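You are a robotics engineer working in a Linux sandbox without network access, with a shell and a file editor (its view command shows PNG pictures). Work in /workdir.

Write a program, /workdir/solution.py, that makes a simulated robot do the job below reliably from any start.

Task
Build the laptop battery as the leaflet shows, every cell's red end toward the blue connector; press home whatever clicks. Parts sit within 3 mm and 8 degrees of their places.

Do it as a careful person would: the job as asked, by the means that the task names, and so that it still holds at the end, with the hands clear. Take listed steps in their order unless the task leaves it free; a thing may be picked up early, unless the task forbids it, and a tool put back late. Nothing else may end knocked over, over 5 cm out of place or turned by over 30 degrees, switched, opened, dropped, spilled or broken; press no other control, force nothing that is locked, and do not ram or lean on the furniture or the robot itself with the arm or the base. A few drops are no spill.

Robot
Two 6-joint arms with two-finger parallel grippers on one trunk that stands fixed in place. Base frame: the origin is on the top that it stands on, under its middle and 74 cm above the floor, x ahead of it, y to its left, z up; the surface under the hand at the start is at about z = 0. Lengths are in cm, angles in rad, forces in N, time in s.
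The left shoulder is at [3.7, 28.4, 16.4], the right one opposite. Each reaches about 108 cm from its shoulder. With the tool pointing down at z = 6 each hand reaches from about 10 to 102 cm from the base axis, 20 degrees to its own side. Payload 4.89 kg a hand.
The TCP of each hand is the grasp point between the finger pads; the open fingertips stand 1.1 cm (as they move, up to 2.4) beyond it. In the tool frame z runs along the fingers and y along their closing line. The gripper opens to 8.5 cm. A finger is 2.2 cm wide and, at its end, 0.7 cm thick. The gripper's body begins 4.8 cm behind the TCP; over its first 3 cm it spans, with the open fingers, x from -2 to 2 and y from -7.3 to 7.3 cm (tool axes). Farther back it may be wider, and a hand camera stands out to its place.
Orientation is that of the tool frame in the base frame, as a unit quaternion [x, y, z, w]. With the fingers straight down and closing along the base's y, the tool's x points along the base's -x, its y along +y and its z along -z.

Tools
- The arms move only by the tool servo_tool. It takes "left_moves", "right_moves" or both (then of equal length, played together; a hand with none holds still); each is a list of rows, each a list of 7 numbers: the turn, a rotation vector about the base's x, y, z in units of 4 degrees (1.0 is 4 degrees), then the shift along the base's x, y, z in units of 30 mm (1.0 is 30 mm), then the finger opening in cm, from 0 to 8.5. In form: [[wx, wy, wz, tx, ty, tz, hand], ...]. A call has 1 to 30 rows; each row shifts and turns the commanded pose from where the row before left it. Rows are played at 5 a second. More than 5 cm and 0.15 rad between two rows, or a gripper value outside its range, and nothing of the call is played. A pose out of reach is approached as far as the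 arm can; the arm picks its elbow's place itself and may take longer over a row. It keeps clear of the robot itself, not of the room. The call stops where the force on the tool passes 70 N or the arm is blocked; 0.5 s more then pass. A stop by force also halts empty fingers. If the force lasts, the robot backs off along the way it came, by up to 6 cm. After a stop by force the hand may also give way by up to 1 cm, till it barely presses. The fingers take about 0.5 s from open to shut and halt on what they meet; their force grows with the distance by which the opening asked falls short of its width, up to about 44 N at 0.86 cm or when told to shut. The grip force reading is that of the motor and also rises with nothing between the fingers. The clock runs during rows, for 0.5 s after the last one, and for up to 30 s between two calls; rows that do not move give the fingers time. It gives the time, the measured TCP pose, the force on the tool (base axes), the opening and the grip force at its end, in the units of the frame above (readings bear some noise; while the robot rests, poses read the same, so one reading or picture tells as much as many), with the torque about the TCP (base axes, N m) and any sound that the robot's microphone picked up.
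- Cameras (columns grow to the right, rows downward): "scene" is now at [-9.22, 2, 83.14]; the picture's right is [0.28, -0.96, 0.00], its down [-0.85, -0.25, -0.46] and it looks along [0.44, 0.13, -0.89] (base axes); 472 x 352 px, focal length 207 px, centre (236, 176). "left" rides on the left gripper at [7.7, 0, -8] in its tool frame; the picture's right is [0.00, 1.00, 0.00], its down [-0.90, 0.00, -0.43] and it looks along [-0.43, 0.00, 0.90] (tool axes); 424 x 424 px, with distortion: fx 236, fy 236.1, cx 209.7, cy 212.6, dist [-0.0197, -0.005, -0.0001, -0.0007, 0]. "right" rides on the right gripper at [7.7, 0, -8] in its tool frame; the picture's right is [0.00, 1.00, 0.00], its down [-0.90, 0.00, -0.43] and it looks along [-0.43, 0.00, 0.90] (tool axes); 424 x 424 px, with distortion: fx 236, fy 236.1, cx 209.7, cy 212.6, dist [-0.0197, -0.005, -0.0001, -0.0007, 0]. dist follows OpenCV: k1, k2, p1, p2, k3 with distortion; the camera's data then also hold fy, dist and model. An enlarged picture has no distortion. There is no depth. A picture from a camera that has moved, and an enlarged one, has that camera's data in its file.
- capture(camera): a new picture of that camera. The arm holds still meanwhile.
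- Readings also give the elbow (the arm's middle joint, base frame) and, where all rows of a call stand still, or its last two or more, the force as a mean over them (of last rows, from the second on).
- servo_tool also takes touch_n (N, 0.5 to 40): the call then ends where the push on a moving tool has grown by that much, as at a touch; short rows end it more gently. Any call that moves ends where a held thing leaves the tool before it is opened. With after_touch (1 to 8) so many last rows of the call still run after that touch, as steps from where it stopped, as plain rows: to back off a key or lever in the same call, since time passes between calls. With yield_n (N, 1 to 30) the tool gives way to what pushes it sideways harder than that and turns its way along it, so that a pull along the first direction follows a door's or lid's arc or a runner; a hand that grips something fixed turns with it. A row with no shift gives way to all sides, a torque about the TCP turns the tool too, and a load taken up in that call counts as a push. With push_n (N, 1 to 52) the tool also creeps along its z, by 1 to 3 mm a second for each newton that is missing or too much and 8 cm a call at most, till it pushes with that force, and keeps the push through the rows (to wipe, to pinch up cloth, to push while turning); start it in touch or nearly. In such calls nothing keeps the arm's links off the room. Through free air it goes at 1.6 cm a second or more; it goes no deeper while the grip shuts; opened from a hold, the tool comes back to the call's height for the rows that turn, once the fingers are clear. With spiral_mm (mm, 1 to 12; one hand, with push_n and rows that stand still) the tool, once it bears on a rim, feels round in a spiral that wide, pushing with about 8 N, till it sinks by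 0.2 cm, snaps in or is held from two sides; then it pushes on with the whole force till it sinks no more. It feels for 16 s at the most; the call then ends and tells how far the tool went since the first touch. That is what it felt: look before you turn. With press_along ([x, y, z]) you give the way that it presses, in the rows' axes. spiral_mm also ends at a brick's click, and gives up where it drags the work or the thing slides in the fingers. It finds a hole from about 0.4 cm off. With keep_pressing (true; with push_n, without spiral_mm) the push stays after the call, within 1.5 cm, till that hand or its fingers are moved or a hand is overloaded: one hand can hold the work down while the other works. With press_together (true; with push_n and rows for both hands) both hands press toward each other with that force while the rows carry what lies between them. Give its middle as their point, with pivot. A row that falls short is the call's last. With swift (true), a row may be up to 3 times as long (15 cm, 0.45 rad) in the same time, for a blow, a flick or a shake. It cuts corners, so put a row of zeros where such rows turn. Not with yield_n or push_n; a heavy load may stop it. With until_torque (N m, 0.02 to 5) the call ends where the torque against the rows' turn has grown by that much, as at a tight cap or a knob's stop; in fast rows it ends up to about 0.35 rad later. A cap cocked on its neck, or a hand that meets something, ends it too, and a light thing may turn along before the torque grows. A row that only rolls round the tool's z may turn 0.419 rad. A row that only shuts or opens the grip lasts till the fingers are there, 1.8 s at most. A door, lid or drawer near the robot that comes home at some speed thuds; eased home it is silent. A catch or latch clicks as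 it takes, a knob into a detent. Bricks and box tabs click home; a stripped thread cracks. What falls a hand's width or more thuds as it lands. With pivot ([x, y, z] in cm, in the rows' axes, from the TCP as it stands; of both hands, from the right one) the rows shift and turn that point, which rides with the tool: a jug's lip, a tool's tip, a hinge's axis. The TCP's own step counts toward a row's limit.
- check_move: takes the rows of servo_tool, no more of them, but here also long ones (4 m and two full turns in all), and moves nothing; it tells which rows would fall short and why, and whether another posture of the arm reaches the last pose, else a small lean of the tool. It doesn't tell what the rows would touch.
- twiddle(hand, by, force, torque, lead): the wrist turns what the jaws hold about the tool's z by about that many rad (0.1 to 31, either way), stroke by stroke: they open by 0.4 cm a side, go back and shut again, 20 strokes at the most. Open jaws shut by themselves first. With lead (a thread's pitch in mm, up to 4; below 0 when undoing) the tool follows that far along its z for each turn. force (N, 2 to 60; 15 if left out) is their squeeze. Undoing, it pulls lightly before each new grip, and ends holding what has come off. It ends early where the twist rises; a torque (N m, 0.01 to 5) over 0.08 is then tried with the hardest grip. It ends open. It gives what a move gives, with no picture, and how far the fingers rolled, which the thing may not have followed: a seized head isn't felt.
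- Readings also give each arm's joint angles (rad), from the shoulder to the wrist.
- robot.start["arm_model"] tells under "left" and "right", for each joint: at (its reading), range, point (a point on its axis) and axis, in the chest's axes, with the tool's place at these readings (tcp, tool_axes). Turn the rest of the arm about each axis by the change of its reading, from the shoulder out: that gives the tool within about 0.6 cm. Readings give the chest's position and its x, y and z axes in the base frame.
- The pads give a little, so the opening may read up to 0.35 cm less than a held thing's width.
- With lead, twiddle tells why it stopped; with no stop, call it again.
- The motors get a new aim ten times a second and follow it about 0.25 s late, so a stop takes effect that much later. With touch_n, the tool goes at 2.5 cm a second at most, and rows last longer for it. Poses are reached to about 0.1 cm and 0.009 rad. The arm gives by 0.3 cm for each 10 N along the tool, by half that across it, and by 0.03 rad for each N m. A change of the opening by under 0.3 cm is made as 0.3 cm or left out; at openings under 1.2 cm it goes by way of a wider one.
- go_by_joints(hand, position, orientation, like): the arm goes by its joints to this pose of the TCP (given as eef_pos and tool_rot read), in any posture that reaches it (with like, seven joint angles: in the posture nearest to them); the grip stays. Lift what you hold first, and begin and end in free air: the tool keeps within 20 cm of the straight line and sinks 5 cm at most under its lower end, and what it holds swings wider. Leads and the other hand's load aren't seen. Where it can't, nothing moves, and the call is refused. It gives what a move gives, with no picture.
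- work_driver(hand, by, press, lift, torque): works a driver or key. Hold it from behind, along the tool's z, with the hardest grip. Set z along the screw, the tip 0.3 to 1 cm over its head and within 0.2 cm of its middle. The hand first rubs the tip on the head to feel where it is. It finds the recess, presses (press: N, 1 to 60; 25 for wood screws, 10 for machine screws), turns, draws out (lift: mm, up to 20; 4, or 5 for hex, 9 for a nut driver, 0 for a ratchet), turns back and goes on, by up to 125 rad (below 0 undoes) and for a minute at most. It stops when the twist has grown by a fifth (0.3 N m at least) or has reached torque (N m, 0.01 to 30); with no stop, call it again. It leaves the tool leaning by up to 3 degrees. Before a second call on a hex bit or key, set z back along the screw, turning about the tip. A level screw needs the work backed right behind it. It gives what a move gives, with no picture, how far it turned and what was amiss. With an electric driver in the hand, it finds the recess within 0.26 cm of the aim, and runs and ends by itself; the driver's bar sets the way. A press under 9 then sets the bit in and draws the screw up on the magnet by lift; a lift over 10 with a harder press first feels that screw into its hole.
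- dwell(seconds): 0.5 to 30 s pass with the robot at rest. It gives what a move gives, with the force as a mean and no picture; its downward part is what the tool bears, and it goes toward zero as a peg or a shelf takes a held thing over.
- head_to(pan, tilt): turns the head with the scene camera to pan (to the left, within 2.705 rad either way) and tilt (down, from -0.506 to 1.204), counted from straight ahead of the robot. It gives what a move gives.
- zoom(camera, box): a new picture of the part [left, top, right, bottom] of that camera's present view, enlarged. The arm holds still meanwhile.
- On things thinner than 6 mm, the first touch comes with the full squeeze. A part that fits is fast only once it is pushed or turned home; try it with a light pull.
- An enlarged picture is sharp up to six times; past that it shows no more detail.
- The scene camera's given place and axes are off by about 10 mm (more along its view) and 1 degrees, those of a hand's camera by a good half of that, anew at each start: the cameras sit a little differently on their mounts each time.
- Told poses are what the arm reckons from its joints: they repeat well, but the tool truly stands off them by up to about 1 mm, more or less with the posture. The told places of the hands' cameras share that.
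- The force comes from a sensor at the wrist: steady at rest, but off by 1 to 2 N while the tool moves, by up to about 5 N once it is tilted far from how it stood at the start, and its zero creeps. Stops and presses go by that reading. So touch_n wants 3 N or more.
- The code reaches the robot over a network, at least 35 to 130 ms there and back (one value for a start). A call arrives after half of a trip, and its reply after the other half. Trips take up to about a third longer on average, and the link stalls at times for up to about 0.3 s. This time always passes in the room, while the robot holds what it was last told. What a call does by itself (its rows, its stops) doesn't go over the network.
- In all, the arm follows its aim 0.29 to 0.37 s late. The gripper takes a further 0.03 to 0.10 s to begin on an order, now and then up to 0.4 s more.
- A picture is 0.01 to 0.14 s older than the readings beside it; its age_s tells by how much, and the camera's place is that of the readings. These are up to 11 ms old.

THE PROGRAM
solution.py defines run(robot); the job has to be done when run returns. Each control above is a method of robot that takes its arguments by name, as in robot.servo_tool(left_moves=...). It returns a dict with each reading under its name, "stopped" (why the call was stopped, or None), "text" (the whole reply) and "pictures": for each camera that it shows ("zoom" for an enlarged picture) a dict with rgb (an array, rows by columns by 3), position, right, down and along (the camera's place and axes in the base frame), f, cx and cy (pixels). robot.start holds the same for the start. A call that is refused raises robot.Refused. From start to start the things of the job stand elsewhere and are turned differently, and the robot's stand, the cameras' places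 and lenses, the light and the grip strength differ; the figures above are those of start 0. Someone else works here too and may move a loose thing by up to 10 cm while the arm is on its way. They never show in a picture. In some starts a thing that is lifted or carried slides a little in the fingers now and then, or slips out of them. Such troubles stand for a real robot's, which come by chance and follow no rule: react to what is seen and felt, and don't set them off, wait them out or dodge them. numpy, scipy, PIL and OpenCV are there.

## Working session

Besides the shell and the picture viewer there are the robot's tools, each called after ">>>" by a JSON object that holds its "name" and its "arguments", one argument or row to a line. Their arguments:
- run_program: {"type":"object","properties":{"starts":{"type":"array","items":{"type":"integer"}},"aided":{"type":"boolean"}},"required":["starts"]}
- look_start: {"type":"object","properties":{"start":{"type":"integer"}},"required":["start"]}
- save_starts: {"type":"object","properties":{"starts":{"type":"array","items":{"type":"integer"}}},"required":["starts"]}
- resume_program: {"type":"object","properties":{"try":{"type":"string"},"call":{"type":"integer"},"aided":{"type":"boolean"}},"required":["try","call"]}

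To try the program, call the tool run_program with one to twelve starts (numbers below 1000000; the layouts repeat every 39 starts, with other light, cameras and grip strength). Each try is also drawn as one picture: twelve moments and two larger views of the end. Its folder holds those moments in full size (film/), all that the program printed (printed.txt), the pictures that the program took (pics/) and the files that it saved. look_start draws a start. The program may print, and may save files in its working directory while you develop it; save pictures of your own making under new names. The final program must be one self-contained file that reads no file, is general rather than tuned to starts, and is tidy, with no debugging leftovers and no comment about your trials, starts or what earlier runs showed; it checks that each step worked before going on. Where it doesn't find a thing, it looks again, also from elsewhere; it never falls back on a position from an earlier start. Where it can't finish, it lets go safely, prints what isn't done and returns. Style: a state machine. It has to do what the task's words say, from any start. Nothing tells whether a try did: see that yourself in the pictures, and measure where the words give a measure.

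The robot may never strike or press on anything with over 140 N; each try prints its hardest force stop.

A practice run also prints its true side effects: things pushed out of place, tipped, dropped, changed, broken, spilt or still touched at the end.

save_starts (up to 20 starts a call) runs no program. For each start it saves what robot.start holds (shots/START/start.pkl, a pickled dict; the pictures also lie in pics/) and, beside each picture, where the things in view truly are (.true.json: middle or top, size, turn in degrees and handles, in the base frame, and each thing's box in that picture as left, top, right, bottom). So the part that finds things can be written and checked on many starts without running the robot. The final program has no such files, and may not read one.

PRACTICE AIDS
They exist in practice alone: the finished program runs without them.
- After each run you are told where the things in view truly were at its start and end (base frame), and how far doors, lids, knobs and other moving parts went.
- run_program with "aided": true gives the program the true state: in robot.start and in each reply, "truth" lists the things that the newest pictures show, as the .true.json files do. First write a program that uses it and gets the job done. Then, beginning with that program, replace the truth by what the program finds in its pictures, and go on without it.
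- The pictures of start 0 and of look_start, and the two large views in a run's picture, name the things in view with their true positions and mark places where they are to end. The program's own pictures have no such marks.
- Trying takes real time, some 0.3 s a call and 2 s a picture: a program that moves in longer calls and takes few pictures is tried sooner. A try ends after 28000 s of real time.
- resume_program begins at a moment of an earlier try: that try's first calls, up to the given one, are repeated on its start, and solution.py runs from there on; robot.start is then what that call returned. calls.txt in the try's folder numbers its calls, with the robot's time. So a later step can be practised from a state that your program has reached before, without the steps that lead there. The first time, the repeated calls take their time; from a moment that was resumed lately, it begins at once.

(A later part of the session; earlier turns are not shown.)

```bash
cd /workdir && ls && wc -l src/* && cat build.sh && cat src/g_task.py
```

```text
build.sh
dev
pics
runs
shots
solution.py
src
start0
   137 src/a_geom.py
   332 src/b_arm.py
   213 src/c_vision.py
   175 src/d_shell.py
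   656 src/e_parts.py
   180 src/f_bench.py
   899 src/g_task.py
  2592 total
#!/bin/bash
cd /workdir
if [ "$1" = final ]; then cat src/*.py > solution.py; else
( cat src/*.py dev/log.py dev/trace.py; for f in "$@"; do cat $f; done ) > solution.py; fi
python3 -c "import ast;ast.parse(open('/workdir/solution.py').read())" && python3 dev/lint.py | grep -v "^attrs not"


# ---------------------------------------------------------------- the job

HOVER = 3.5
LANE = 5.3


def viewpoint(target, distance, zenith, azimuth, off):
    """The hand whose camera sees target from that way, off degrees from the line of the fingers."""
    rotation = turn(UP, azimuth + 180) @ turn(Y, off - zenith) @ DOWN
    sight = rotation @ vec(-np.sin(np.radians(off)), 0, np.cos(np.radians(off)))
    return Pose(target - distance * sight - rotation @ CAMERA.p, rotation)


def backed_off(tool, distance):
    """The hand drawn back from a grip: upward, within the plane of the pads."""
    return tool.shifted(distance * square_to(UP, tool.R[:, 1]))


def shut_tips(point, across):
    """The hand that stands with its shut fingertips on a point, their breadth along across."""
    return Pose(point + UP * fingertip(0), axes(across, -UP))


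def handy(arm, tool):
    """Of a pose of the hand and the same with the fingers swapped, the one that the wrist rolls to more readily."""
    return min((tool, tool @ spin(UP, 180)), key=lambda pose: abs(arm.roll(pose) - arm.roll(arm.aim) / 2))


class Crew:
    """Both arms at the bench: how they get about, look at things and handle them."""

    def __init__(self, robot):
        self.arms = self.left, self.right = Arm(robot, "left"), Arm(robot, "right")
        self.bases = [Solid(Pose(arm.base * (1, 1, 0), turn(Y, 90)), (48, 15.2, 15.2), cylinder=True) for arm in self.arms]
        self.bench = None
        self.arm = self.part = self.place = None    # the arm at work, its part, and the place that is being filled

    def other(self, arm):
        return self.right if arm is self.left else self.left

    def things(self, arm, without=None):
        """What the arm has to keep clear of, the floor aside."""
        other = self.other(arm)
        hand = [] if other.station else hand_solids(other.pose, other.width)
        return self.bench.things(self.part if arm.grip else without) + hand

    def solids(self, arm):
        return self.bench.floor() + self.things(arm)

    # getting about

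    def go(self, arm, goal, opening=OPEN):
        stops = arm.route(goal, self.solids(arm), opening)
        if stops is None:
            raise Trouble("no free way for the %s arm" % arm.name)
        arm.move(*stops, opening=opening)

    def post(self, arm, middle):
        """Where a hand waits, with a view of its half of the bench."""
        return Pose((36, middle + (27 if arm is self.left else -35), 42), turn(Y, 8) @ DOWN)

    def to_post(self, arm):
        if arm.station != "post":
            self.go(arm, self.post(arm, self.bench.board.p[1]))
            arm.station = "post"

    def make_way(self, arm, target):
        """Puts the other arm where it leaves room for this one to work at target: at its post, or else overhead."""
        other = self.other(arm)
        wanted = "overhead" if other.side * (target[1] - self.bench.board.p[1]) > 14 else "post"
        if arm.station == "overhead":
            self.to_post(other)
            self.to_post(arm)
        if other.station == wanted or other.station and arm.grip:
            return
        if other.station == "overhead":
            self.to_post(arm)
        self.to_post(other)
        if wanted == "overhead":
            self.to_post(arm)
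            self.go(other, other.posed(vec(25, 14 * other.side, 62), -UP, 0))
            other.station = "overhead"

    def low_route(self, arm, goal, by_lane=False, then=()):
        """A way for the held part that keeps low, and off the shell if asked, so that little comes of it if it slips."""
        shell = self.bench.shell
        here, there = (shell.local(tool(arm.grip.held.p)) for tool in (arm.aim, goal))
        bends = []
        if by_lane and not self.bench.over_shell(arm.part_pose.p):
            lane = LANE if here[1] > 3 else -LANE
            bends = [(np.clip(here[0], -15.5, 15.5), lane), (there[0], lane)]
        ways = []
        for gap in (3.4, 4.2):
            height = max(there[2], gap + arm.grip.kind.extent((goal @ arm.grip.held).R[2]))
            over = [goal.shifted(shell.R @ (vec(u, v, height) - there)) for u, v in (*bends, there[:2])]
            ways.append([arm.aim.raised(max(0, height - here[2])), *over, goal])
        return arm.route(goal, self.solids(arm), then=then, ways=ways)

    # looking

    def look(self, arm, target, distance=19, zenith=6, azimuth=180, leeway=180, apart=()):
        """Brings the camera to where it sees target from about that way, and from another than the views of apart do."""
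        options = [(abs(swing) / 45 + (far - 1) * 5 + abs(off - zenith) / 10 + abs(steeper) / 8,
                    viewpoint(target, distance * far, zenith + steeper, azimuth + swing, off))
                   for far, swing, steeper, off in product((1, 1.4, 2), range(-150, 181, 30), (0, 14, -12), (6, 22, 38))
                   if abs(swing) <= leeway and zenith + steeper >= 0]
        solids, asked = self.solids(arm), 0
        for _, goal in sorted(options, key=lambda option: option[0]):
            eye = goal(CAMERA.p)
            alike = any(angle_between(eye - target, view.camera.p - target) < 22 for view in apart)
            if asked > 24 or alike or goal.p[0] < 12 or self.bench.hidden(eye, target):
                continue
            if arm.clearance(goal, OPEN, solids + self.bases, arm.load) > 1.2:
                asked += 1
                stops = arm.route(goal, solids)
                if stops:
                    arm.move(*stops, opening=OPEN)
                    return True
        return False

    def sight_shell(self, arm):
        """Measures from above its ends where the shell lies now; it can slide a little between its brackets."""
        bench = self.bench
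        if bench.sighted:
            return
        self.make_way(arm, bench.shell.p)
        for distance in (19, 26):
            ends = sorted(bench.shell([(-10, 0, 1), (10, 0, 1)]), key=lambda end: np.linalg.norm(end - arm.aim.p))
            views = [self.view_of_rim(arm, end, distance) for end in ends]
            bench.follow(find_board(views, bench.board))
            shell = measure_shell(views, bench.shell)
            if shell is not None:
                bench.shell = shell
                break
        else:
            print("The shell's rim doesn't show; the next place is left to be felt for.")
        bench.sighted = True

    def view_of_rim(self, arm, end, distance):
        bench = self.bench
        if not self.look(arm, end, distance, 3, bearing(-bench.board.R[:, 1]), 60):
            raise Trouble("no view of the shell")
        view = arm.snap(end, 12)
        loose = [part.kind.solid(arm.part_pose if arm.grip and part is self.part else part.pose) for part in bench.parts]
        view.hide(bench.fitted() + loose, 0.12)
        return view

    def look_closely(self):
        """Views of the part from above and from its sides; none if the arm can't get there."""
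        arm, part, kind = self.arm, self.part, self.part.kind
        twist, views = (0, 15, -15, 8, -8)[(part.failures + self.bench.misses) % 5], []
        for zenith, azimuth, leeway in [(6, 180, 180)] + [(35, side + twist, kind.leeway) for side in kind.sides(part.pose)]:
            if not self.look(arm, part.pose.p, max(19, 0.85 * kind.field), zenith, azimuth, leeway, views):
                return []
            views.append(arm.snap(part.pose.p, kind.field + (2 if part.proven else 4)))
        return views

    def find_mark(self, pose, views):
        """The pose of the fuse or the connector with its z out of the marked face, for which it looks at the ends."""
        arm, kind = self.arm, self.part.kind
        for sign in sorted((1, -1), key=lambda s: s * pose.R[0, 2]):
            if kind.orient(pose, views) is None and self.look(arm, pose.p, 19, 38, bearing(sign * pose.R[:, 2]), 30):
                views.append(arm.snap(pose.p, kind.field))
        return kind.named(pose, views)

    def find_top(self, pose):
        """The pose of a slab that lies flat with its z toward the top edge, for which it looks at both ends face on."""
        arm, kind, uprightness = self.arm, self.part.kind, 0
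        for end in kind.ends(pose):
            tilt = angle_between(end.R[:, 2], UP)
            if self.look(arm, end.p, 15, tilt, *((bearing(end.R[:, 2]), 30) if tilt > 12 else (180, 180))):
                uprightness += kind.uprightness(end, arm.snap(end.p, 4))
        return pose if uprightness >= 0 else pose @ spin(X, 180)

    def right_way_up(self, pose, views):
        """The part's pose with its z toward what is to be its top."""
        if isinstance(self.part.kind, Block):
            return self.find_mark(pose, views)
        if isinstance(self.part.kind, Slab) and abs(pose.R[2, 2]) < 0.6:
            return self.find_top(pose)
        return pose

    # taking hold and letting go

    def seat_for(self, grip):
        """Of the seat's poses that look alike, the one that suits the grip best, and what speaks against it; or None."""
        arm, bench, options = self.arm, self.bench, []
        for seat in bench.seats(self.place):
            tool = grip.tool_at(seat)
            if arm.clearance(tool.raised(0.3), grip.width + 1, bench.floor() + bench.leaflet_solids()) > 0.2:
                room = arm.clearance(tool, grip.width, bench.fitted((PLATE,)))
                options.append((seat, abs(arm.roll(tool)) / 240 + 4 * max(0, 0.45 - room)))
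        return min(options, key=lambda option: option[1], default=None)

    def make_room(self, grip, floor, things):
        """Sets how wide the fingers open for a grip, and gives the room that they then have; 0 if they have none."""
        arm = self.arm
        for slack in grip.kind.slacks:
            grip.opening = min(OPEN, grip.width + slack)
            grip.grounded = grip.flush and arm.clearance(grip.tool, grip.opening, floor + things) < 0.08
            tool = grip.tool.raised(0.3 * grip.grounded)
            if min(arm.clearance(tool, opening, floor) for opening in (grip.width, grip.opening)) < 0.05:
                continue
            room = min(arm.clearance(tool.shifted(rise * grip.way_out), grip.opening, things) for rise in (0, 1, HOVER))
            if room > 0.08:
                return min(room, 0.5) - (grip.kind.slacks[0] - slack) / 8
        return 0

    def any_room(self, grips):
        floor, things = self.bench.floor(), self.things(self.arm, self.part) + self.bases
        return any(grip.from_above and self.make_room(grip, floor, things) for grip in grips)

    def pushes(self):
        """Pushes that bring the part to where a grip has room, the shortest first: the hand's first pose, and its way."""
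        arm, bench, pose, kind = self.arm, self.bench, self.part.pose, self.part.kind
        walls = self.things(arm, self.part) + self.bases + ([] if bench.over_board(pose.p) else bench.floor()[1:])
        body, heading = pose(kind.points), bearing(pose.R[:, np.argmax(kind.size)])
        foot = vec(*pose.p[:2], body[:, 2].min() + 0.15)
        least = np.clip(min(wall.distance(body).min() for wall in walls), -0.1, 0.2) - 0.1
        for length, askew, side in product((2, 4, 5, 7, 11), (0, 6, -6, 12, -12, 22, -22), (0, 90, 180, 270)):
            axis, way = (turn(UP, heading + side + degrees) @ X for degrees in (0, askew))
            path, goal = np.linspace(0, length, 2 * length + 1)[:, None] * way, pose.shifted(length * way)
            swept = np.vstack(body + path[:, None])
            if bench.ground(goal.p + 2 * way) != bench.ground(pose.p) or any(wall.distance(swept).min() < least for wall in walls):
                continue
            behind = foot - axis * (kind.extent(axis @ pose.R) + 1.6)
            hands = (tips for aside in (0, 0.5, -0.5, 1, -1) for tips in sorted(
                (shut_tips(behind + aside * np.cross(UP, axis), turn(UP, degrees) @ axis) for degrees in (0, 90, 180, 270)),
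                key=lambda tips: abs(arm.roll(tips))))
            tips = next((tips for tips in hands if all(arm.clearance(tips.shifted(shift), 0, walls) > 0.05 for shift in path[::2])), None)
            if tips and self.any_room(kind.grips(goal, self.place)):
                yield tips, (length + 0.5) * way

    def roomy(self, grips, without):
        """Those of the grips that have room, the most natural first, each with what speaks against it."""
        arm = self.arm
        floor, things = self.bench.floor(), self.things(arm, without) + self.bases
        for cost, grip in sorted(((g.cost + abs(arm.roll(g.tool)) / 120, g) for g in grips if g.from_above), key=lambda option: option[0]):
            choice = self.seat_for(grip) if grip.purpose == "fit" and without is self.part else (None, 0)
            room = choice and self.make_room(grip, floor, things)
            if room:
                yield cost + choice[1] - 3 * room, grip

    def plan_grip(self, grips, without, passed_over=0):
        """The best of the grips that has room and is in reach, with the way to it; or None."""
        arm, options = self.arm, self.roomy(grips, without)
        best = sorted(islice(options, 17), key=lambda option: option[0])
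        first = min(passed_over, len(best) // 2)
        for _, grip in chain(best[first:], best[:first], islice(options, passed_over % 3, None, 3)):
            hover = grip.tool.shifted(HOVER * grip.way_out)
            grip.stops = arm.route(hover, self.solids(arm), grip.opening, then=[grip.tool, hover])
            if grip.stops:
                return grip
        return None

    def aim_again(self, grip):
        """Corrects the grip by a look from just above the part, which somebody may also have moved meanwhile."""
        arm, part, kind = self.arm, self.part, self.part.kind
        view = arm.snap(part.pose.p, kind.field)
        pose, support = fit(kind, part.pose, [view], vec(0.15, 0.15, 0.01, 0.1, 0.1, 3), reach=0.35)
        if support < 0.3 or pose.cm_from(part.pose) > 0.3 or kind.astray(part.pose, view):
            if part.doubted is None or part.doubted.cm_from(part.pose) > 0.2:
                part.doubted = part.pose
                raise Trouble("the %s seems to have moved" % kind.name)
            return
        if kind.size[0] > 10:
            pose = pose.shifted(-part.pose.local(pose.p)[0] * pose.R[:, 0])
        grip.part_pose, part.pose = pose @ part.pose.inverse() @ grip.part_pose, pose

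    def take(self, grip):
        """Comes down from over the part, shuts the fingers on it, and notes where it sits in them."""
< truncated lines 296-636 >
...our away, or pushes this one into the open."""
        part = self.part
        part.failures += 1
        if part.kind is self.place.kind is PLATE and part.pose.cm_from(self.bench.seats(self.place)[0]) < 1.6:
            return "shove"
        if part.failures == 1 or part.kind is not self.place.kind:
            return "choose"
        neighbours = [other for other in self.bench.neighbours(part) if not (isinstance(other.kind, Slab) and other.proven)]
        if neighbours and part.failures % 2 == 0:
            self.part = min(neighbours, key=lambda other: (other.failures, other.pose.cm_from(part.pose)))
            return "examine"
        return "nudge" if part.proven else "choose"

    def nudge(self):
        """Pushes the part along with the shut fingertips, to where there is room to take it."""
        bench, part = self.bench, self.part
        self.arm = arm = self.left if part.pose.p[1] - bench.board.p[1] > 14 else self.right
        self.make_way(arm, part.pose.p)
        for tips, way in islice(self.pushes(), 6):
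            stops = arm.route(tips.raised(3), self.solids(arm), 0, then=[tips, tips.shifted(way)])
            if stops:
                arm.move(*stops, opening=0)
                bench.sighted = bench.sighted and not bench.over_shell(part.pose.p, 5)
                if arm.feel(tips.raised(-0.2), 4, fast_for=2.0) and arm.pose.p[2] > tips.p[2] + 0.2:
                    raise Trouble("the fingers met something beside the %s" % part.kind.name)
                arm.feel(arm.aim.shifted(way), 10, step=0.3)
                part.pose = part.pose.shifted(unit(way) * max(0, (arm.pose.p - tips.p) @ unit(way) - 0.5))
                part.proven = part.pressed = False
                arm.move(arm.aim.shifted(-0.4 * unit(way)), arm.aim.shifted(-0.4 * unit(way)).raised(HOVER), step=1.0)
                break
        return "choose"

    def shove(self):
        """Pushes a plate that rides with one end on the rim back along its slot, so that it drops in."""
        self.arm = arm = self.right
        bench = self.bench
        self.make_way(arm, bench.shell.p)
        seat = bench.seats(self.place)[0]
        side = np.sign(seat.local(self.part.pose.p)[1])
        flush = seat((0.3, side * (PLATE.size[1] / 2 + PAD_HALF - 0.05), 1.15 if side > 0 else 0.3))
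        tips = handy(arm, shut_tips(flush + 1.8 * side * seat.R[:, 1], seat.R[:, 1]))
        self.go(arm, tips.raised(2.5), 0)
        bench.sighted = self.part.pressed = False
        if not arm.feel(tips, 4, fast_for=1.6):
            arm.feel(tips.shifted(-1.8 * side * seat.R[:, 1]), 5)
            arm.move(arm.aim.shifted(0.5 * side * seat.R[:, 1]), step=0.3)
        arm.move(arm.aim.raised(2.5), step=0.7)
        return "choose"

    def pick(self):
        """Takes the part, from where it lies or from the other hand."""
        arm, part, grip = self.arm, self.part, self.grip
        giver = self.other(arm)
        arm.move(*grip.stops, opening=grip.opening)
        self.aim_again(grip)
        part.failures += 1
        self.take(grip)
        part.failures -= 1
        part.pressed, arm.grip = False, grip
        if giver.grip:
            opening, giver.grip = giver.grip.opening, None
            giver.set_fingers(opening)
            giver.move(giver.aim.shifted(-2 * giver.aim.R[:, 2]), step=0.5)
            giver.move(giver.aim.shifted(-6 * giver.aim.R[:, 2]), step=1.5)
            self.to_post(giver)
        else:
            self.bench.sighted = self.bench.sighted and not self.bench.over_shell(part.pose.p, 1)
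            if arm.feel(arm.aim.shifted(1.2 * grip.way_out), 18, step=0.3):
                self.let_go(arm, grip.opening)
                raise Trouble("the %s is caught" % part.kind.name)
            arm.move(arm.aim.shifted(1.8 * grip.way_out), step=1.0)
        return {"fit": "insert", "pass": "hand_over"}.get(grip.purpose, "set_aside")

    def hand_over(self):
        """Holds a slab that lay flat out to the other hand, which is to take it by its top."""
        giver, taker, bench, part, kind = self.arm, self.other(self.arm), self.bench, self.part, self.part.kind
        toward = giver.side * bench.board.R[:, 0]
        approach = turn(np.cross(toward, UP), 52) @ -UP
        solids, options = self.solids(giver) + self.bases, []
        for (u, v), sign in product(Bench.CLEARINGS, (1, -1)):
            tool = Pose((0, 0, 0), axes(sign * bench.board.R[:, 1], approach))
            tool = tool.shifted(bench.board((u, v, 4.6)) - tool(giver.grip.held.p))
            takes = [grip.tool for grip in kind.fitting_grips(tool @ giver.grip.held, self.place) if grip.from_above]
            if giver.clearance(tool, giver.width, solids, giver.load) > 1 and any(taker.clearance(t, 6, solids) > 1.5 for t in takes):
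                options.append((tool.cm_from(giver.aim) / 15 + abs(giver.roll(tool)) / 90 + abs(u - 14) / 10, tool))
        options.sort(key=lambda option: option[0])
        stops = next(filter(None, (self.low_route(giver, tool) for _, tool in options[2 * part.failures:] or options)), None)
        part.failures += 1
        if stops is None:
            raise Trouble("no room to hand the %s over" % kind.name)
        giver.move(*stops, step=2.5)
        part.pose = giver.part_pose
        self.to_post(taker)
        self.arm, views = taker, []
        for swing in (-25, 25) if kind is PLATE else ():
            if self.look(taker, part.pose.p, 19, 60, bearing(toward) + swing, 30, views):
                views.append(taker.snap(part.pose.p, kind.field))
        pose, support = fit(kind, part.pose, views, vec(0.3, 0.2, 0.3, 6, 5, 2), giver.pose.R, 0.5)
        part.pose = pose if support > 0.3 else part.pose
        self.grip = self.plan_grip(kind.fitting_grips(part.pose, self.place), part)
        if self.grip is None:
            raise Trouble("the other hand cannot take the %s" % kind.name)
        part.failures -= 1
        return "pick"

    def set_aside(self):
        """Puts the part down on a clear stretch of the board, rolled over if the grip is for that."""
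        arm, bench, part, grip = self.arm, self.bench, self.part, self.arm.grip
        wanted = part.kind is self.place.kind
        spots = self.clear_spots(grip)
        spots = spots[min(3 * part.failures, len(spots) // 2):][:30]
        part.failures += 1
        for tool in chain(filter(self.workable, spots) if wanted and grip.purpose == "move" else (), spots):
            stops = self.low_route(arm, tool.raised(3), then=[tool])
            if stops and self.is_free(tool, stops):
                self.put_down(arm, 3.4)
                part.failures, part.inverted = 0, part.inverted and grip.purpose != "roll"
                if part.kind is COVER:
                    bench.places[-1].upright = [place for place in bench.places if place.kind is PLATE]
                return "examine" if wanted and grip.purpose == "roll" else "choose"
        self.put_down(arm, arm.part_pose.p[2] - bench.ground(arm.part_pose.p))
        raise Trouble("no room to put the %s aside" % part.kind.name)

    # putting it in

    def insert(self):
        """Carries the part to its place and lowers it in by feel."""
        arm, bench, part, kind = self.arm, self.bench, self.part, self.part.kind
        for _ in range(2):
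            self.sight_shell(arm)
            seat = (self.seat_for(arm.grip) or [None])[0]
            stops = seat and self.low_route(arm, arm.grip.tool_at(seat).raised(kind.entry + 1.2), kind.size[0] < 10)
            if not stops:
                raise Trouble("no way to the place of the %s" % kind.name)
            arm.move(*stops, step=2.5)
            self.check_hold()
            bench.sighted = False
            if not arm.feel(arm.grip.tool_at(seat).raised(kind.entry + 0.1), 5, step=0.25) and self.feel_in(seat):
                part.pose = seat
                self.let_go(arm, arm.grip.width + kind.release)
                return "press"
            arm.move(arm.aim.raised(2), step=1.0)
            if kind is COVER:
                break
        part.failures += 1
        raise Trouble("the %s does not go in" % kind.name)

    def press(self):
        """Feels with shut fingers how high the part stands, and presses it home where it is made to snap or sits tight."""
        arm, part, kind = self.arm, self.part, self.part.kind
        self.heights = []
        for x in kind.press_points:
            tips = self.tips_on(x)
            self.go(arm, tips.raised(2.5), 0)
            self.bench.sighted = False
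            height = self.height_under(arm, tips)
            force = 52 if kind.snaps and not self.snapped else 20 if height > 0.12 else 0
            if force and -0.4 < height < kind.caught + 0.25:
                arm.push(force, tips.p[2] - 0.4)
                arm.move(tips.raised(height + 0.7), step=0.5)
                height = self.height_under(arm, tips)
            self.heights.append(height)
            arm.move(tips.raised(2.5), step=1.0)
        part.pressed = True
        return "check"

    def check(self):
        """Judges whether the part is home: by its snap, by how high it stands, and by sight where it has play."""
        arm, bench, place, part, kind = self.arm, self.bench, self.place, self.part, self.part.kind
        home = all(abs(height) < 0.28 for height in self.heights)
        if kind.snaps:
            home = self.snapped
            part.inverted = kind is CLAMP and not home and abs(self.heights[0]) < 0.12
        elif home and kind.play is not None:
            twin = bench.shell.inverse() @ part.pose
            self.sight_shell(arm)
            seat = bench.shell @ twin
            if not self.look(arm, seat.p, 19, 3, bearing(-bench.board.R[:, 1]), 60):
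                raise Trouble("no view of the %s" % kind.name)
            view = arm.snap(seat.p, kind.field)
            part.pose, support = fit(kind, seat, [view], vec(0.3, 0.2, 0.01, 0.5, 0.5, 3), seat.R, 0.5)
            off = np.abs(seat.local(part.pose.p)[:2])
            home = np.all(off < kind.play) and part.pose.degrees_from(seat) < 6 and support > (0.4 if kind is CIRCUIT else 0.6)
            if home and kind is CIRCUIT and place.corrections < 3:
                part.pose = seat.shifted(kind.overhang(view, seat) * seat.R[:, 1])
                if part.pose.cm_from(seat) > 0.125:
                    return "prop_up"
        if home:
            place.filled = True
            bench.parts.remove(part)
        else:
            print("The %s is not home." % kind.name)
            part.proven = False
        return "choose"

    def prop_up(self):
        """Sets the shut fingertips on the top edge of the protection board, which leans in its channel, and draws it upright."""
        arm, bench, part = self.arm, self.bench, self.part
        self.place.corrections += 1
        back = -1.3 * bench.seats(self.place)[0].local(part.pose.p)[1] * bench.shell.R[:, 1]
        tips = self.tips_on(0)
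        self.go(arm, tips.raised(2.5), 0)
        bench.sighted = False
        self.height_under(arm, tips)
        pressing = arm.aim.raised(-0.1)
        arm.play([pressing] + arm.sweep(pressing, pressing.shifted(back), step=0.08) + [pressing.shifted(back)] * 2)
        arm.move(arm.aim.raised(0.5), step=0.15)
        arm.move(arm.aim.raised(2), step=1.0)
        part.pose = min(bench.seats(self.place), key=part.pose.degrees_from)
        return "check"

    def inspect(self):
        """Looks along a contact plate in the shell to see whether it has come to lean, or has left its slot."""
        self.arm = arm = self.right
        bench, plate = self.bench, self.place.upright[0]
        self.sight_shell(arm)
        self.make_way(arm, bench.shell.p)
        seat = bench.seats(plate)[0]
        if plate.corrections < 8 and self.look(arm, seat((0, -1.3, 0.5)), 17, 45, bearing(-bench.shell.R[:, 1]), 0):
            pose, support = STANDING_PLATE.measure(seat, [arm.snap(seat((0, -1.0, 0.6)), 5.5)])
            self.lean = np.degrees(np.arcsin(pose.R[:, 2] @ seat.R[:, 0]))
            if support < 0.5 or abs(self.lean) > 4.5:
                plate.corrections += 1
                if support >= 0.5 and plate.corrections % 3:
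                    return "straighten"
                plate.filled = False
                bench.parts.append(Part(PLATE, seat))
                return "choose"
        self.place.upright.pop(0)
        return "choose"

    def straighten(self):
        """Sets the open fingers astride the leaning plate's near top corner, which stands clear, and pushes it upright."""
        arm, bench = self.arm, self.bench
        seat = bench.seats(self.place.upright[0])[0]
        tips = handy(arm, shut_tips(seat((0, -1.9 - PAD_HALF, 0.58)), seat.R[:, 1]))
        self.go(arm, tips.raised(2.5), 1.5)
        bench.sighted = False
        arm.feel(tips, 4, fast_for=1.6)
        if arm.pose.p[2] < tips.p[2] + 0.15:
            pushed = tips.shifted(-np.sign(self.lean) * arm.width / 2 * seat.R[:, 0])
            arm.feel(pushed, 4, step=0.08)
            arm.move(tips, step=0.15)
        arm.move(tips.raised(2.5), step=0.7)
        return "choose"

    # trouble and the end

    def recover(self):
        """Backs the hands off and sees what they still hold, so that the job can be taken up again from what is seen."""
        held = any(arm.grip for arm in self.arms)
        for arm in sorted(self.arms, key=lambda arm: arm.grip is not None):
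            if not arm.is_at(arm.aim, 0.2, 1):
                arm.play(arm.sweep(arm.aim, arm.pose, step=1.0))
            if arm.grip:
                arm.set_fingers(0)
                if not arm.has(arm.grip):
                    self.note_fall(arm.part_pose)
                    arm.grip = None
            if arm.station is None and arm.pose.p[2] < TRAVEL_HEIGHT + 3:
                if arm.grip is None:
                    arm.set_fingers(max(arm.opening, arm.width + 0.6))
                outward = square_to(arm.aim.p - arm.base, UP) * max(0, 2.5 - arm.elbow_room(arm.aim))
                arm.feel(backed_off(arm.aim, 2.5).shifted(outward), 20, step=0.4)
        if self.bench is None:
            return "survey"
        self.bench.sighted = False
        holder = next((arm for arm in self.arms if arm.grip), None)
        if holder:
            self.to_post(self.other(holder))
            self.arm = holder
            return "set_aside"
        return "examine" if held else "choose" if self.place else "calibrate"

    def leave(self):
        """Puts down what is still held and takes both hands clear of the work."""
        if self.bench is not None:
            for arm in sorted(self.arms, key=lambda arm: (arm.grip is None, arm.station == "overhead")):
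                if arm.grip:
                    self.put_down(arm, arm.part_pose.p[2] - self.bench.ground(arm.part_pose.p))
                self.to_post(arm)
        return "end"


def run(robot):
    Assembly(robot).run()
```

```bash
cd /workdir && sed -n 294,640p src/g_task.py
```

```text
        arm, grip = self.arm, self.arm.grip
        if not arm.has(grip):
            raise Trouble("the %s is no longer in the fingers" % grip.kind.name)
        views = [arm.snap(arm.part_pose.p, max(grip.kind.field, 9))]
        _, as_taken = fit(grip.kind, arm.part_pose, views, vec(0.03, 0.02, 0.03, 0.3, 1, 0.3), arm.pose.R, 0.15)
        pose, support = fit(grip.kind, arm.part_pose, views, vec(0.03, 0.02, 0.4, 0.3, 3, 0.3), arm.pose.R, 0.5)
        if support > max(0.4, as_taken + 0.12):
            grip.held = arm.pose.inverse() @ pose
        pose = grip.kind.astray(arm.part_pose, views[0])
        if pose:
            grip.held = arm.pose.inverse() @ pose
            raise Trouble("the %s is held off its middle" % grip.kind.name)

    def let_go(self, arm, opening):
        arm.grip = None
        arm.set_fingers(opening)
        arm.move(backed_off(arm.aim, 1.0), step=0.35)
        arm.move(backed_off(arm.aim, HOVER), step=1.5)

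    def put_down(self, arm, fall):
        """Lowers the held part, by fall at the most, onto what is under it and leaves it there."""
        arm.feel(arm.aim.raised(-fall), 4, fast_for=fall - 1.1)
        arm.move(arm.aim.raised(0.08))
        self.part.pose = arm.part_pose
        self.let_go(arm, arm.grip.opening)

    def clear_spots(self, grip):
        """Poses of the hand that put the held part down on a clear stretch of the board, the best first."""
        arm, bench, kind = self.arm, self.bench, grip.kind
        along = max(np.eye(3), key=lambda axis: (abs(axis @ grip.landing) < 0.75) * (axis @ kind.size))
        resting, floor, things = axes(along, -grip.landing).T, bench.floor(), self.things(arm) + self.bases
        options = []
        for (u, v), yaw in product(Bench.CLEARINGS, range(0, 360, 45)):
            pose = bench.board @ Pose((u, v, grip.landing_height), turn(UP, yaw) @ resting)
            if arm.side * (pose.p[1] - bench.board.p[1]) > -14 and all(map(bench.over_board, pose(corners(kind.size + 1)))):
                tool, room = grip.tool_at(pose), min(solid.distance(pose(kind.points)).min() for solid in things)
                awkward = abs(arm.roll(tool)) / 90 + 2 * abs(np.sin(np.radians(yaw))) + 3 * (pose.cm_from(grip.part_pose) < 3)
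                if room > 0.8:
                    options.append((pose.cm_from(arm.pose) / 25 + awkward - min(room, 4), tool))
        return [tool for _, tool in sorted(options, key=lambda option: option[0])
                if arm.clearance(tool, grip.opening, things) > 0.6 and arm.clearance(tool.raised(0.3), grip.width, floor) > 0.1]

    def workable(self, tool):
        """Whether the held part, put down from this pose, leaves room for a grip that gets on with it."""
        kind, pose = self.part.kind, laid_flat(tool @ self.arm.grip.held)
        return self.any_room(chain(kind.fitting_grips(pose, self.place), kind.righting_grips(pose)))

    def is_free(self, tool, stops):
        """Carries the held part to over a spot, and looks whether something has come to lie there meanwhile."""
        arm = self.arm
        arm.move(*stops, step=2.5)
        view = arm.snap(tool(arm.grip.held.p), 14)
        view.hide([self.part.kind.solid(arm.part_pose)], 0.4)
        self.bench.take_in(view)
        return arm.clearance(tool, arm.grip.opening, self.things(arm), arm.load) > 0.4

    def note_fall(self, pose):
        """Expects the part, which has left the fingers at pose, to lie below that."""
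        bench, part = self.bench, self.part
        rest = bench.top + 0.6 if bench.over_shell(pose.p) else bench.ground(pose.p)
        part.pose = pose.raised(min(0, rest + min(part.kind.size) / 2 - pose.p[2]))
        part.proven = part.pressed = part.inverted = False
        bench.sighted = bench.sighted and not bench.over_shell(pose.p, 5)

    # fitting

    def feel_in(self, seat):
        """Lowers the part at and round its seat, going on from wherever it got lower, till it sinks in; False if never."""
        arm, bench, kind = self.arm, self.bench, self.place.kind
        battery, opening = bench.battery(), arm.grip.width + kind.release
        drop = next(d for d in np.arange(0, 1.3, 0.05) if d > 1.1 or arm.clearance(arm.grip.tool_at(seat.raised(d)), opening, battery) > -0.03)
        drop = drop if drop > 0.18 and not kind.snaps else -0.1 - 0.04 * kind.gentle

        def gap_at(spot):
            along, across, around = spot * kind.steps
            goal = arm.grip.tool_at(seat.shifted(bench.shell.R @ vec(along, across, 0)) @ spin(UP, around))
            over = goal.raised(kind.entry + 0.1)
            arm.move(arm.aim.raised(np.clip(over.p[2] - arm.aim.p[2], 0, 0.5)), over, step=0.7)
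            arm.settle()
            if arm.feel(goal.raised(drop), kind.gentle):
                arm.play([arm.aim.raised(0.03)])
            return arm.pose.p[2] - goal.p[2]

        nudges = sorted(product(range(-3, 4), range(-3, 4), (0, 1, -1)), key=lambda n: np.linalg.norm(n * vec(1.1, 1, 1.9)))
        gaps, centre = {}, (0, 0, 0)
        while len(gaps) < 23:
            spot = next(spot for spot in (tuple(np.add(centre, nudge)) for nudge in nudges) if spot not in gaps)
            gaps[spot] = gap_at(spot)
            if self.snapped or gaps[spot] < max(kind.caught, drop + 0.15):
                return True
            if gaps[spot] < gaps[centre] - 0.12:
                centre = spot
        lowest = min(gaps, key=gaps.get)
        sunk = kind.snaps and gaps[lowest] < min(np.median(list(gaps.values())) - 0.15, kind.caught + 0.3)
        return sunk and gap_at(lowest) < gaps[lowest] + 0.08

    @property
    def snapped(self):
        """Whether a catch has been heard to take for the place that is being filled."""
        return self.place.kind.snaps and self.left.snaps + self.right.snaps > self.place.snaps_before

    def tips_on(self, x):
        """The hand that stands with its shut fingertips on the part's top, x along from its middle."""
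        pose, kind = self.part.pose, self.part.kind
        return handy(self.arm, shut_tips(pose((x, 0, kind.size[2] / 2)), pose.R @ np.cross(kind.closing, UP)))

    @staticmethod
    def height_under(arm, tips):
        """How much higher than expected the shut fingertips meet what is under them."""
        arm.feel(tips.raised(-0.7), 5, fast_for=arm.aim.p[2] - tips.p[2] - 0.8)
        return arm.pose.p[2] - tips.p[2]


class Assembly(Crew):
    """The state machine.  Each state is a method that returns the name of the next state."""

    TRIES, SETBACKS = 24, 80
    CALIBRATION_VIEWS = ((90, 36, 24, 18, 0), (90, -8, 19, 12, 0), (0, 4, 22, 12, -8), (0, 2, 32, 12, 0), (0, 4, 22, 12, 8),
                         (-90, -8, 19, 12, 0), (-90, 36, 24, 18, 0))

    def __init__(self, robot):
        super().__init__(robot)
        self.troubles = (Trouble, robot.Refused, ArithmeticError, ValueError, RuntimeError, cv2.error)
        self.setbacks = 0
        self.grip = None        # the grip that is planned
        self.lost = None        # where a part was last expected in vain
        self.heights = []       # how much too high the part that was put in last stands, at each point felt
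        self.lean = 0.0         # of the plate that was inspected last, toward the connector

    def run(self):
        state = "survey"
        while state != "end":
            try:
                state = getattr(self, state)()
            except self.troubles as trouble:
                print("%s: %s" % (state, trouble))
                self.setbacks += 1
                state = "end" if self.setbacks > self.SETBACKS + 4 else "leave" if self.setbacks > self.SETBACKS else "recover"
        missing = [str(place) for place in (self.bench.places if self.bench else leaflet_steps()) if not place.filled]
        print("Not done: " + "; ".join(missing) if missing else "The battery is built.")

    # getting to know the bench

    def survey(self):
        """Finds the lower shell by the red plus signs on its floor."""
        for middle in (10, -5, 25):
            for arm in self.arms:
                arm.move(arm.aim.raised(max(0, 38 - arm.aim.p[2])), self.post(arm, middle))
            for arm, view in [(arm, arm.snap()) for arm in self.arms]:
                dark = view.blobs(view.value < 0.4 * np.percentile(view.value, 85), 1.8)
                for spot in sorted((m for m, area, _ in dark if 50 < area < 400 and 12 < m[0] < 58), key=lambda m: m[0]):
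                    shell = find_crosses(arm.snap(spot, 31), 1.0 + FLOOR)[0]
                    if shell is not None:
                        self.bench = Bench(shell, self.bases)
                        return "calibrate"
        print("The lower shell is nowhere to be seen.")
        return "leave"

    def calibrate(self):
        """Finds how each camera sits on its hand, from the plus signs seen from several ways, and makes the arms agree."""
        bench = self.bench
        near = bearing(-bench.shell.R[:, 1])
        for arm in self.arms:
            if arm.calibrated:
                continue
            self.make_way(arm, bench.shell.p)
            target, sightings, solids = bench.shell(CROSSES.mean(axis=0) - X), [], self.solids(arm)
            for swing, zenith, distance, off, aside in self.CALIBRATION_VIEWS:
                goal = viewpoint(target + aside * bench.shell.R[:, 0], distance, zenith, near + swing, off)
                stops = arm.clearance(goal, OPEN, solids) > 0.8 and arm.route(goal, solids)
                if stops:
                    arm.move(*stops, opening=OPEN)
                    view = arm.snap(target, 22)
                    sightings.append((view, find_crosses(view, bench.top + FLOOR, bench.shell)[1]))
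            if sum(len(crosses) >= 4 for _, crosses in sightings) < 4:
                raise Trouble("too few views of the plus signs")
            shell, error = solve_mount(arm, sightings, bench.shell)
            if error > 0.06:
                arm.mount = Pose((0, 0, 0))
                raise Trouble("the views of the plus signs disagree")
            if self.other(arm).calibrated:
                arm.offset = bench.shell.p - shell.p
                arm.snap()
            else:
                bench.board = bench.shell = shell
            arm.calibrated = True
        return "take_stock"

    def take_stock(self):
        """Finds the leaflet, which the arms must not touch, and the loose parts."""
        bench, arm = self.bench, self.right
        self.make_way(arm, bench.shell.p)
        for height, stations in ((27, (-8, 7)), (32, (0, 14)), (32, (-14, 0))):
            views = []
            for u in stations:
                self.go(arm, Pose(bench.board((u, 1, height)), turn(UP, bearing(bench.board.R[:, 1])) @ turn(Y, -8) @ DOWN))
                views.append(arm.snap())
                bench.take_in(arm.snap(bench.board((23, -3, 1)), 19))
            leaflet = find_leaflet(*views, leaflet_pose(bench.board((2, 17, -1)), bearing(bench.board.R[:, 0])))
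            if leaflet is not None:
                bench.leaflet, bench.leaflet_width = leaflet, LEAFLET_SIZE[0] + 1
                break
        self.to_post(arm)
        for arm, u in product((self.right, self.left), (10, 37)):
            bench.take_in(arm.snap(bench.board((-arm.side * u, 3, 0)), 44))
        return "sound"

    def sound(self):
        """Touches the board beside the shell with each hand, to learn how high its fingertips really stand."""
        bench = self.bench
        for arm in self.arms:
            self.make_way(arm, bench.shell.p)
            for u, v in ((9, -LANE), (-9, -LANE), (0, -LANE), (0, LANE)):
                tips = handy(arm, shut_tips(bench.board((u, v, 0)), bench.board.R[:, 0]))
                if arm.clearance(tips, 0, self.things(arm)) > 0.5:
                    self.go(arm, tips.raised(3), 0)
                    height = self.height_under(arm, tips)
                    arm.move(tips.raised(3), step=1.0)
                    if abs(height) < 0.45:
                        arm.trim(-height * UP)
                        break
        return "choose"

    def search(self):
        """Looks round where a part was lost, then all over the bench from several places, till none of its kind is missing."""
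        bench, kind = self.bench, self.place.kind
        for view in self.searching_views():
            bench.take_in(view)
            if bench.wanted(kind) <= 0:
                return "choose"
        self.place.searched = True
        if bench.rejected or bench.known(kind):
            bench.rejected = []
            return "choose"
        print("A %s is nowhere to be found." % kind.name)
        return "leave"

    def searching_views(self):
        bench, (lost, self.lost) = self.bench, (self.lost, None)
        if lost is not None:
            arm = self.left if lost[1] - bench.board.p[1] > 13 else self.right
            self.make_way(arm, lost)
            for zenith, azimuth in ((8, 180), (30, 240), (30, 120)):
                if self.look(arm, lost, 30, zenith, azimuth):
                    yield arm.snap(lost, 28)
        for (x, height), u in product(((31, 30), (22, 24), (42, 36)), (0, 18, -18, 36, -36)):
            arm, below = self.left if u < 0 else self.right, vec(x, bench.board.p[1] - u, 0)
            self.make_way(arm, below)
            stops = arm.route(Pose(below + height * UP, turn(Y, 8) @ DOWN), self.solids(arm))
            if stops:
                arm.move(*stops, opening=OPEN)
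                for ahead, aside in product((-10, 12), (-10, 10)):
                    yield arm.snap(below + (ahead, aside, 0), 28)

    # getting hold of a part

    def choose(self):
        """Takes the leaflet's next open place and a part for it."""
        bench = self.bench
        place = self.place = next((place for place in bench.places if not place.filled), None)
        if place is None:
            return "leave"
        if place.upright:
            return "inspect"
        if place.tries == 0:
            place.snaps_before = self.left.snaps + self.right.snaps
        place.tries += 1
        if place.tries > self.TRIES:
            print("The %s could not be put in." % place)
            return "leave"
        parts = bench.known(place.kind)
        if bench.wanted(place.kind) > 0 and not (place.searched and parts):
            return "search"
        self.part = min(parts, key=lambda part: (part.failures, not bench.over_shell(part.pose.p, 3), part.pose.cm_from(bench.shell)))
        return "examine"

    def examine(self):
        """Measures the part from close by, and chooses the hand and the grip."""
        bench, part, kind = self.bench, self.part, self.part.kind
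        on_left, seen = part.pose.p[1] - bench.board.p[1] > (-14 if kind is CELL else 14), False
        for self.arm in self.arms if on_left else self.arms[::-1]:
            if np.linalg.norm((part.pose.p - self.arm.base)[:2]) > SPAN:
                continue
            if not (kind is COVER and bench.over_shell(part.pose.p, 4)):
                self.sight_shell(self.arm)
            self.make_way(self.arm, part.pose.p)
            views = self.look_closely()
            if not views:
                continue
            pose, support = kind.recognise(part, views, bench)
            if support < (0.36 if bench.over_shell(pose.p) else 0.45):
                return "miss"
            seen, self.lost = True, None
            bench.update(part, self.right_way_up(pose, views))
            bench.note_neighbours(part, views)
            if isinstance(kind, Slab) and kind is not self.place.kind:
                return "choose"
            place, seat = bench.place_of(part)
            if part.inverted:
                part.pose = (seat or part.pose) @ spin(X, 180)
            elif place and not part.pressed and kind is self.place.kind:
                place.snaps_before = self.place.snaps_before
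                self.place, part.pose = place, seat
                return "press"
            fitting = kind is self.place.kind and bench.sighted
            self.grip = self.plan_grip(kind.grips(part.pose, self.place) if fitting else kind.moving_grips(part.pose), part, part.failures)
            if self.grip:
                return "clear_way" if part.failures % 6 == 4 else "pick"
        return "clear_way" if seen or part.proven else "miss"

    def miss(self):
        """Strikes off a part that doesn't show where it was expected; a false sighting does not count as a try."""
        bench, part = self.bench, self.part
        print("The %s is not where it was expected." % part.kind.name)
        bench.strike_off(part)
        self.lost = part.pose.p if self.lost is None else self.lost
        self.place.tries -= bench.wanted(part.kind) <= 0
        return "choose"

    def clear_way(self):
        """No grip has room, or none works: takes another part first, or moves a neighbour away, or pushes this one into the open."""
        part = self.part
        part.failures += 1
        if part.kind is self.place.kind is PLATE and part.pose.cm_from(self.bench.seats(self.place)[0]) < 1.6:
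            return "shove"
        if part.failures == 1 or part.kind is not self.place.kind:
            return "choose"
        neighbours = [other for other in self.bench.neighbours(part) if not (isinstance(other.kind, Slab) and other.proven)]
        if neighbours and part.failures % 2 == 0:
            self.part = min(neighbours, key=lambda other: (other.failures, other.pose.cm_from(part.pose)))
            return "examine"
        return "nudge" if part.proven else "choose"

    def nudge(self):
        """Pushes the part along with the shut fingertips, to where there is room to take it."""
        bench, part = self.bench, self.part
        self.arm = arm = self.left if part.pose.p[1] - bench.board.p[1] > 14 else self.right
        self.make_way(arm, part.pose.p)
        for tips, way in islice(self.pushes(), 6):
            stops = arm.route(tips.raised(3), self.solids(arm), 0, then=[tips, tips.shifted(way)])
            if stops:
                arm.move(*stops, opening=0)
                bench.sighted = bench.sighted and not bench.over_shell(part.pose.p, 5)
                if arm.feel(tips.raised(-0.2), 4, fast_for=2.0) and arm.pose.p[2] > tips.p[2] + 0.2:
                    raise Trouble("the fingers met something beside the %s" % part.kind.name)
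                arm.feel(arm.aim.shifted(way), 10, step=0.3)
                part.pose = part.pose.shifted(unit(way) * max(0, (arm.pose.p - tips.p) @ unit(way) - 0.5))
```

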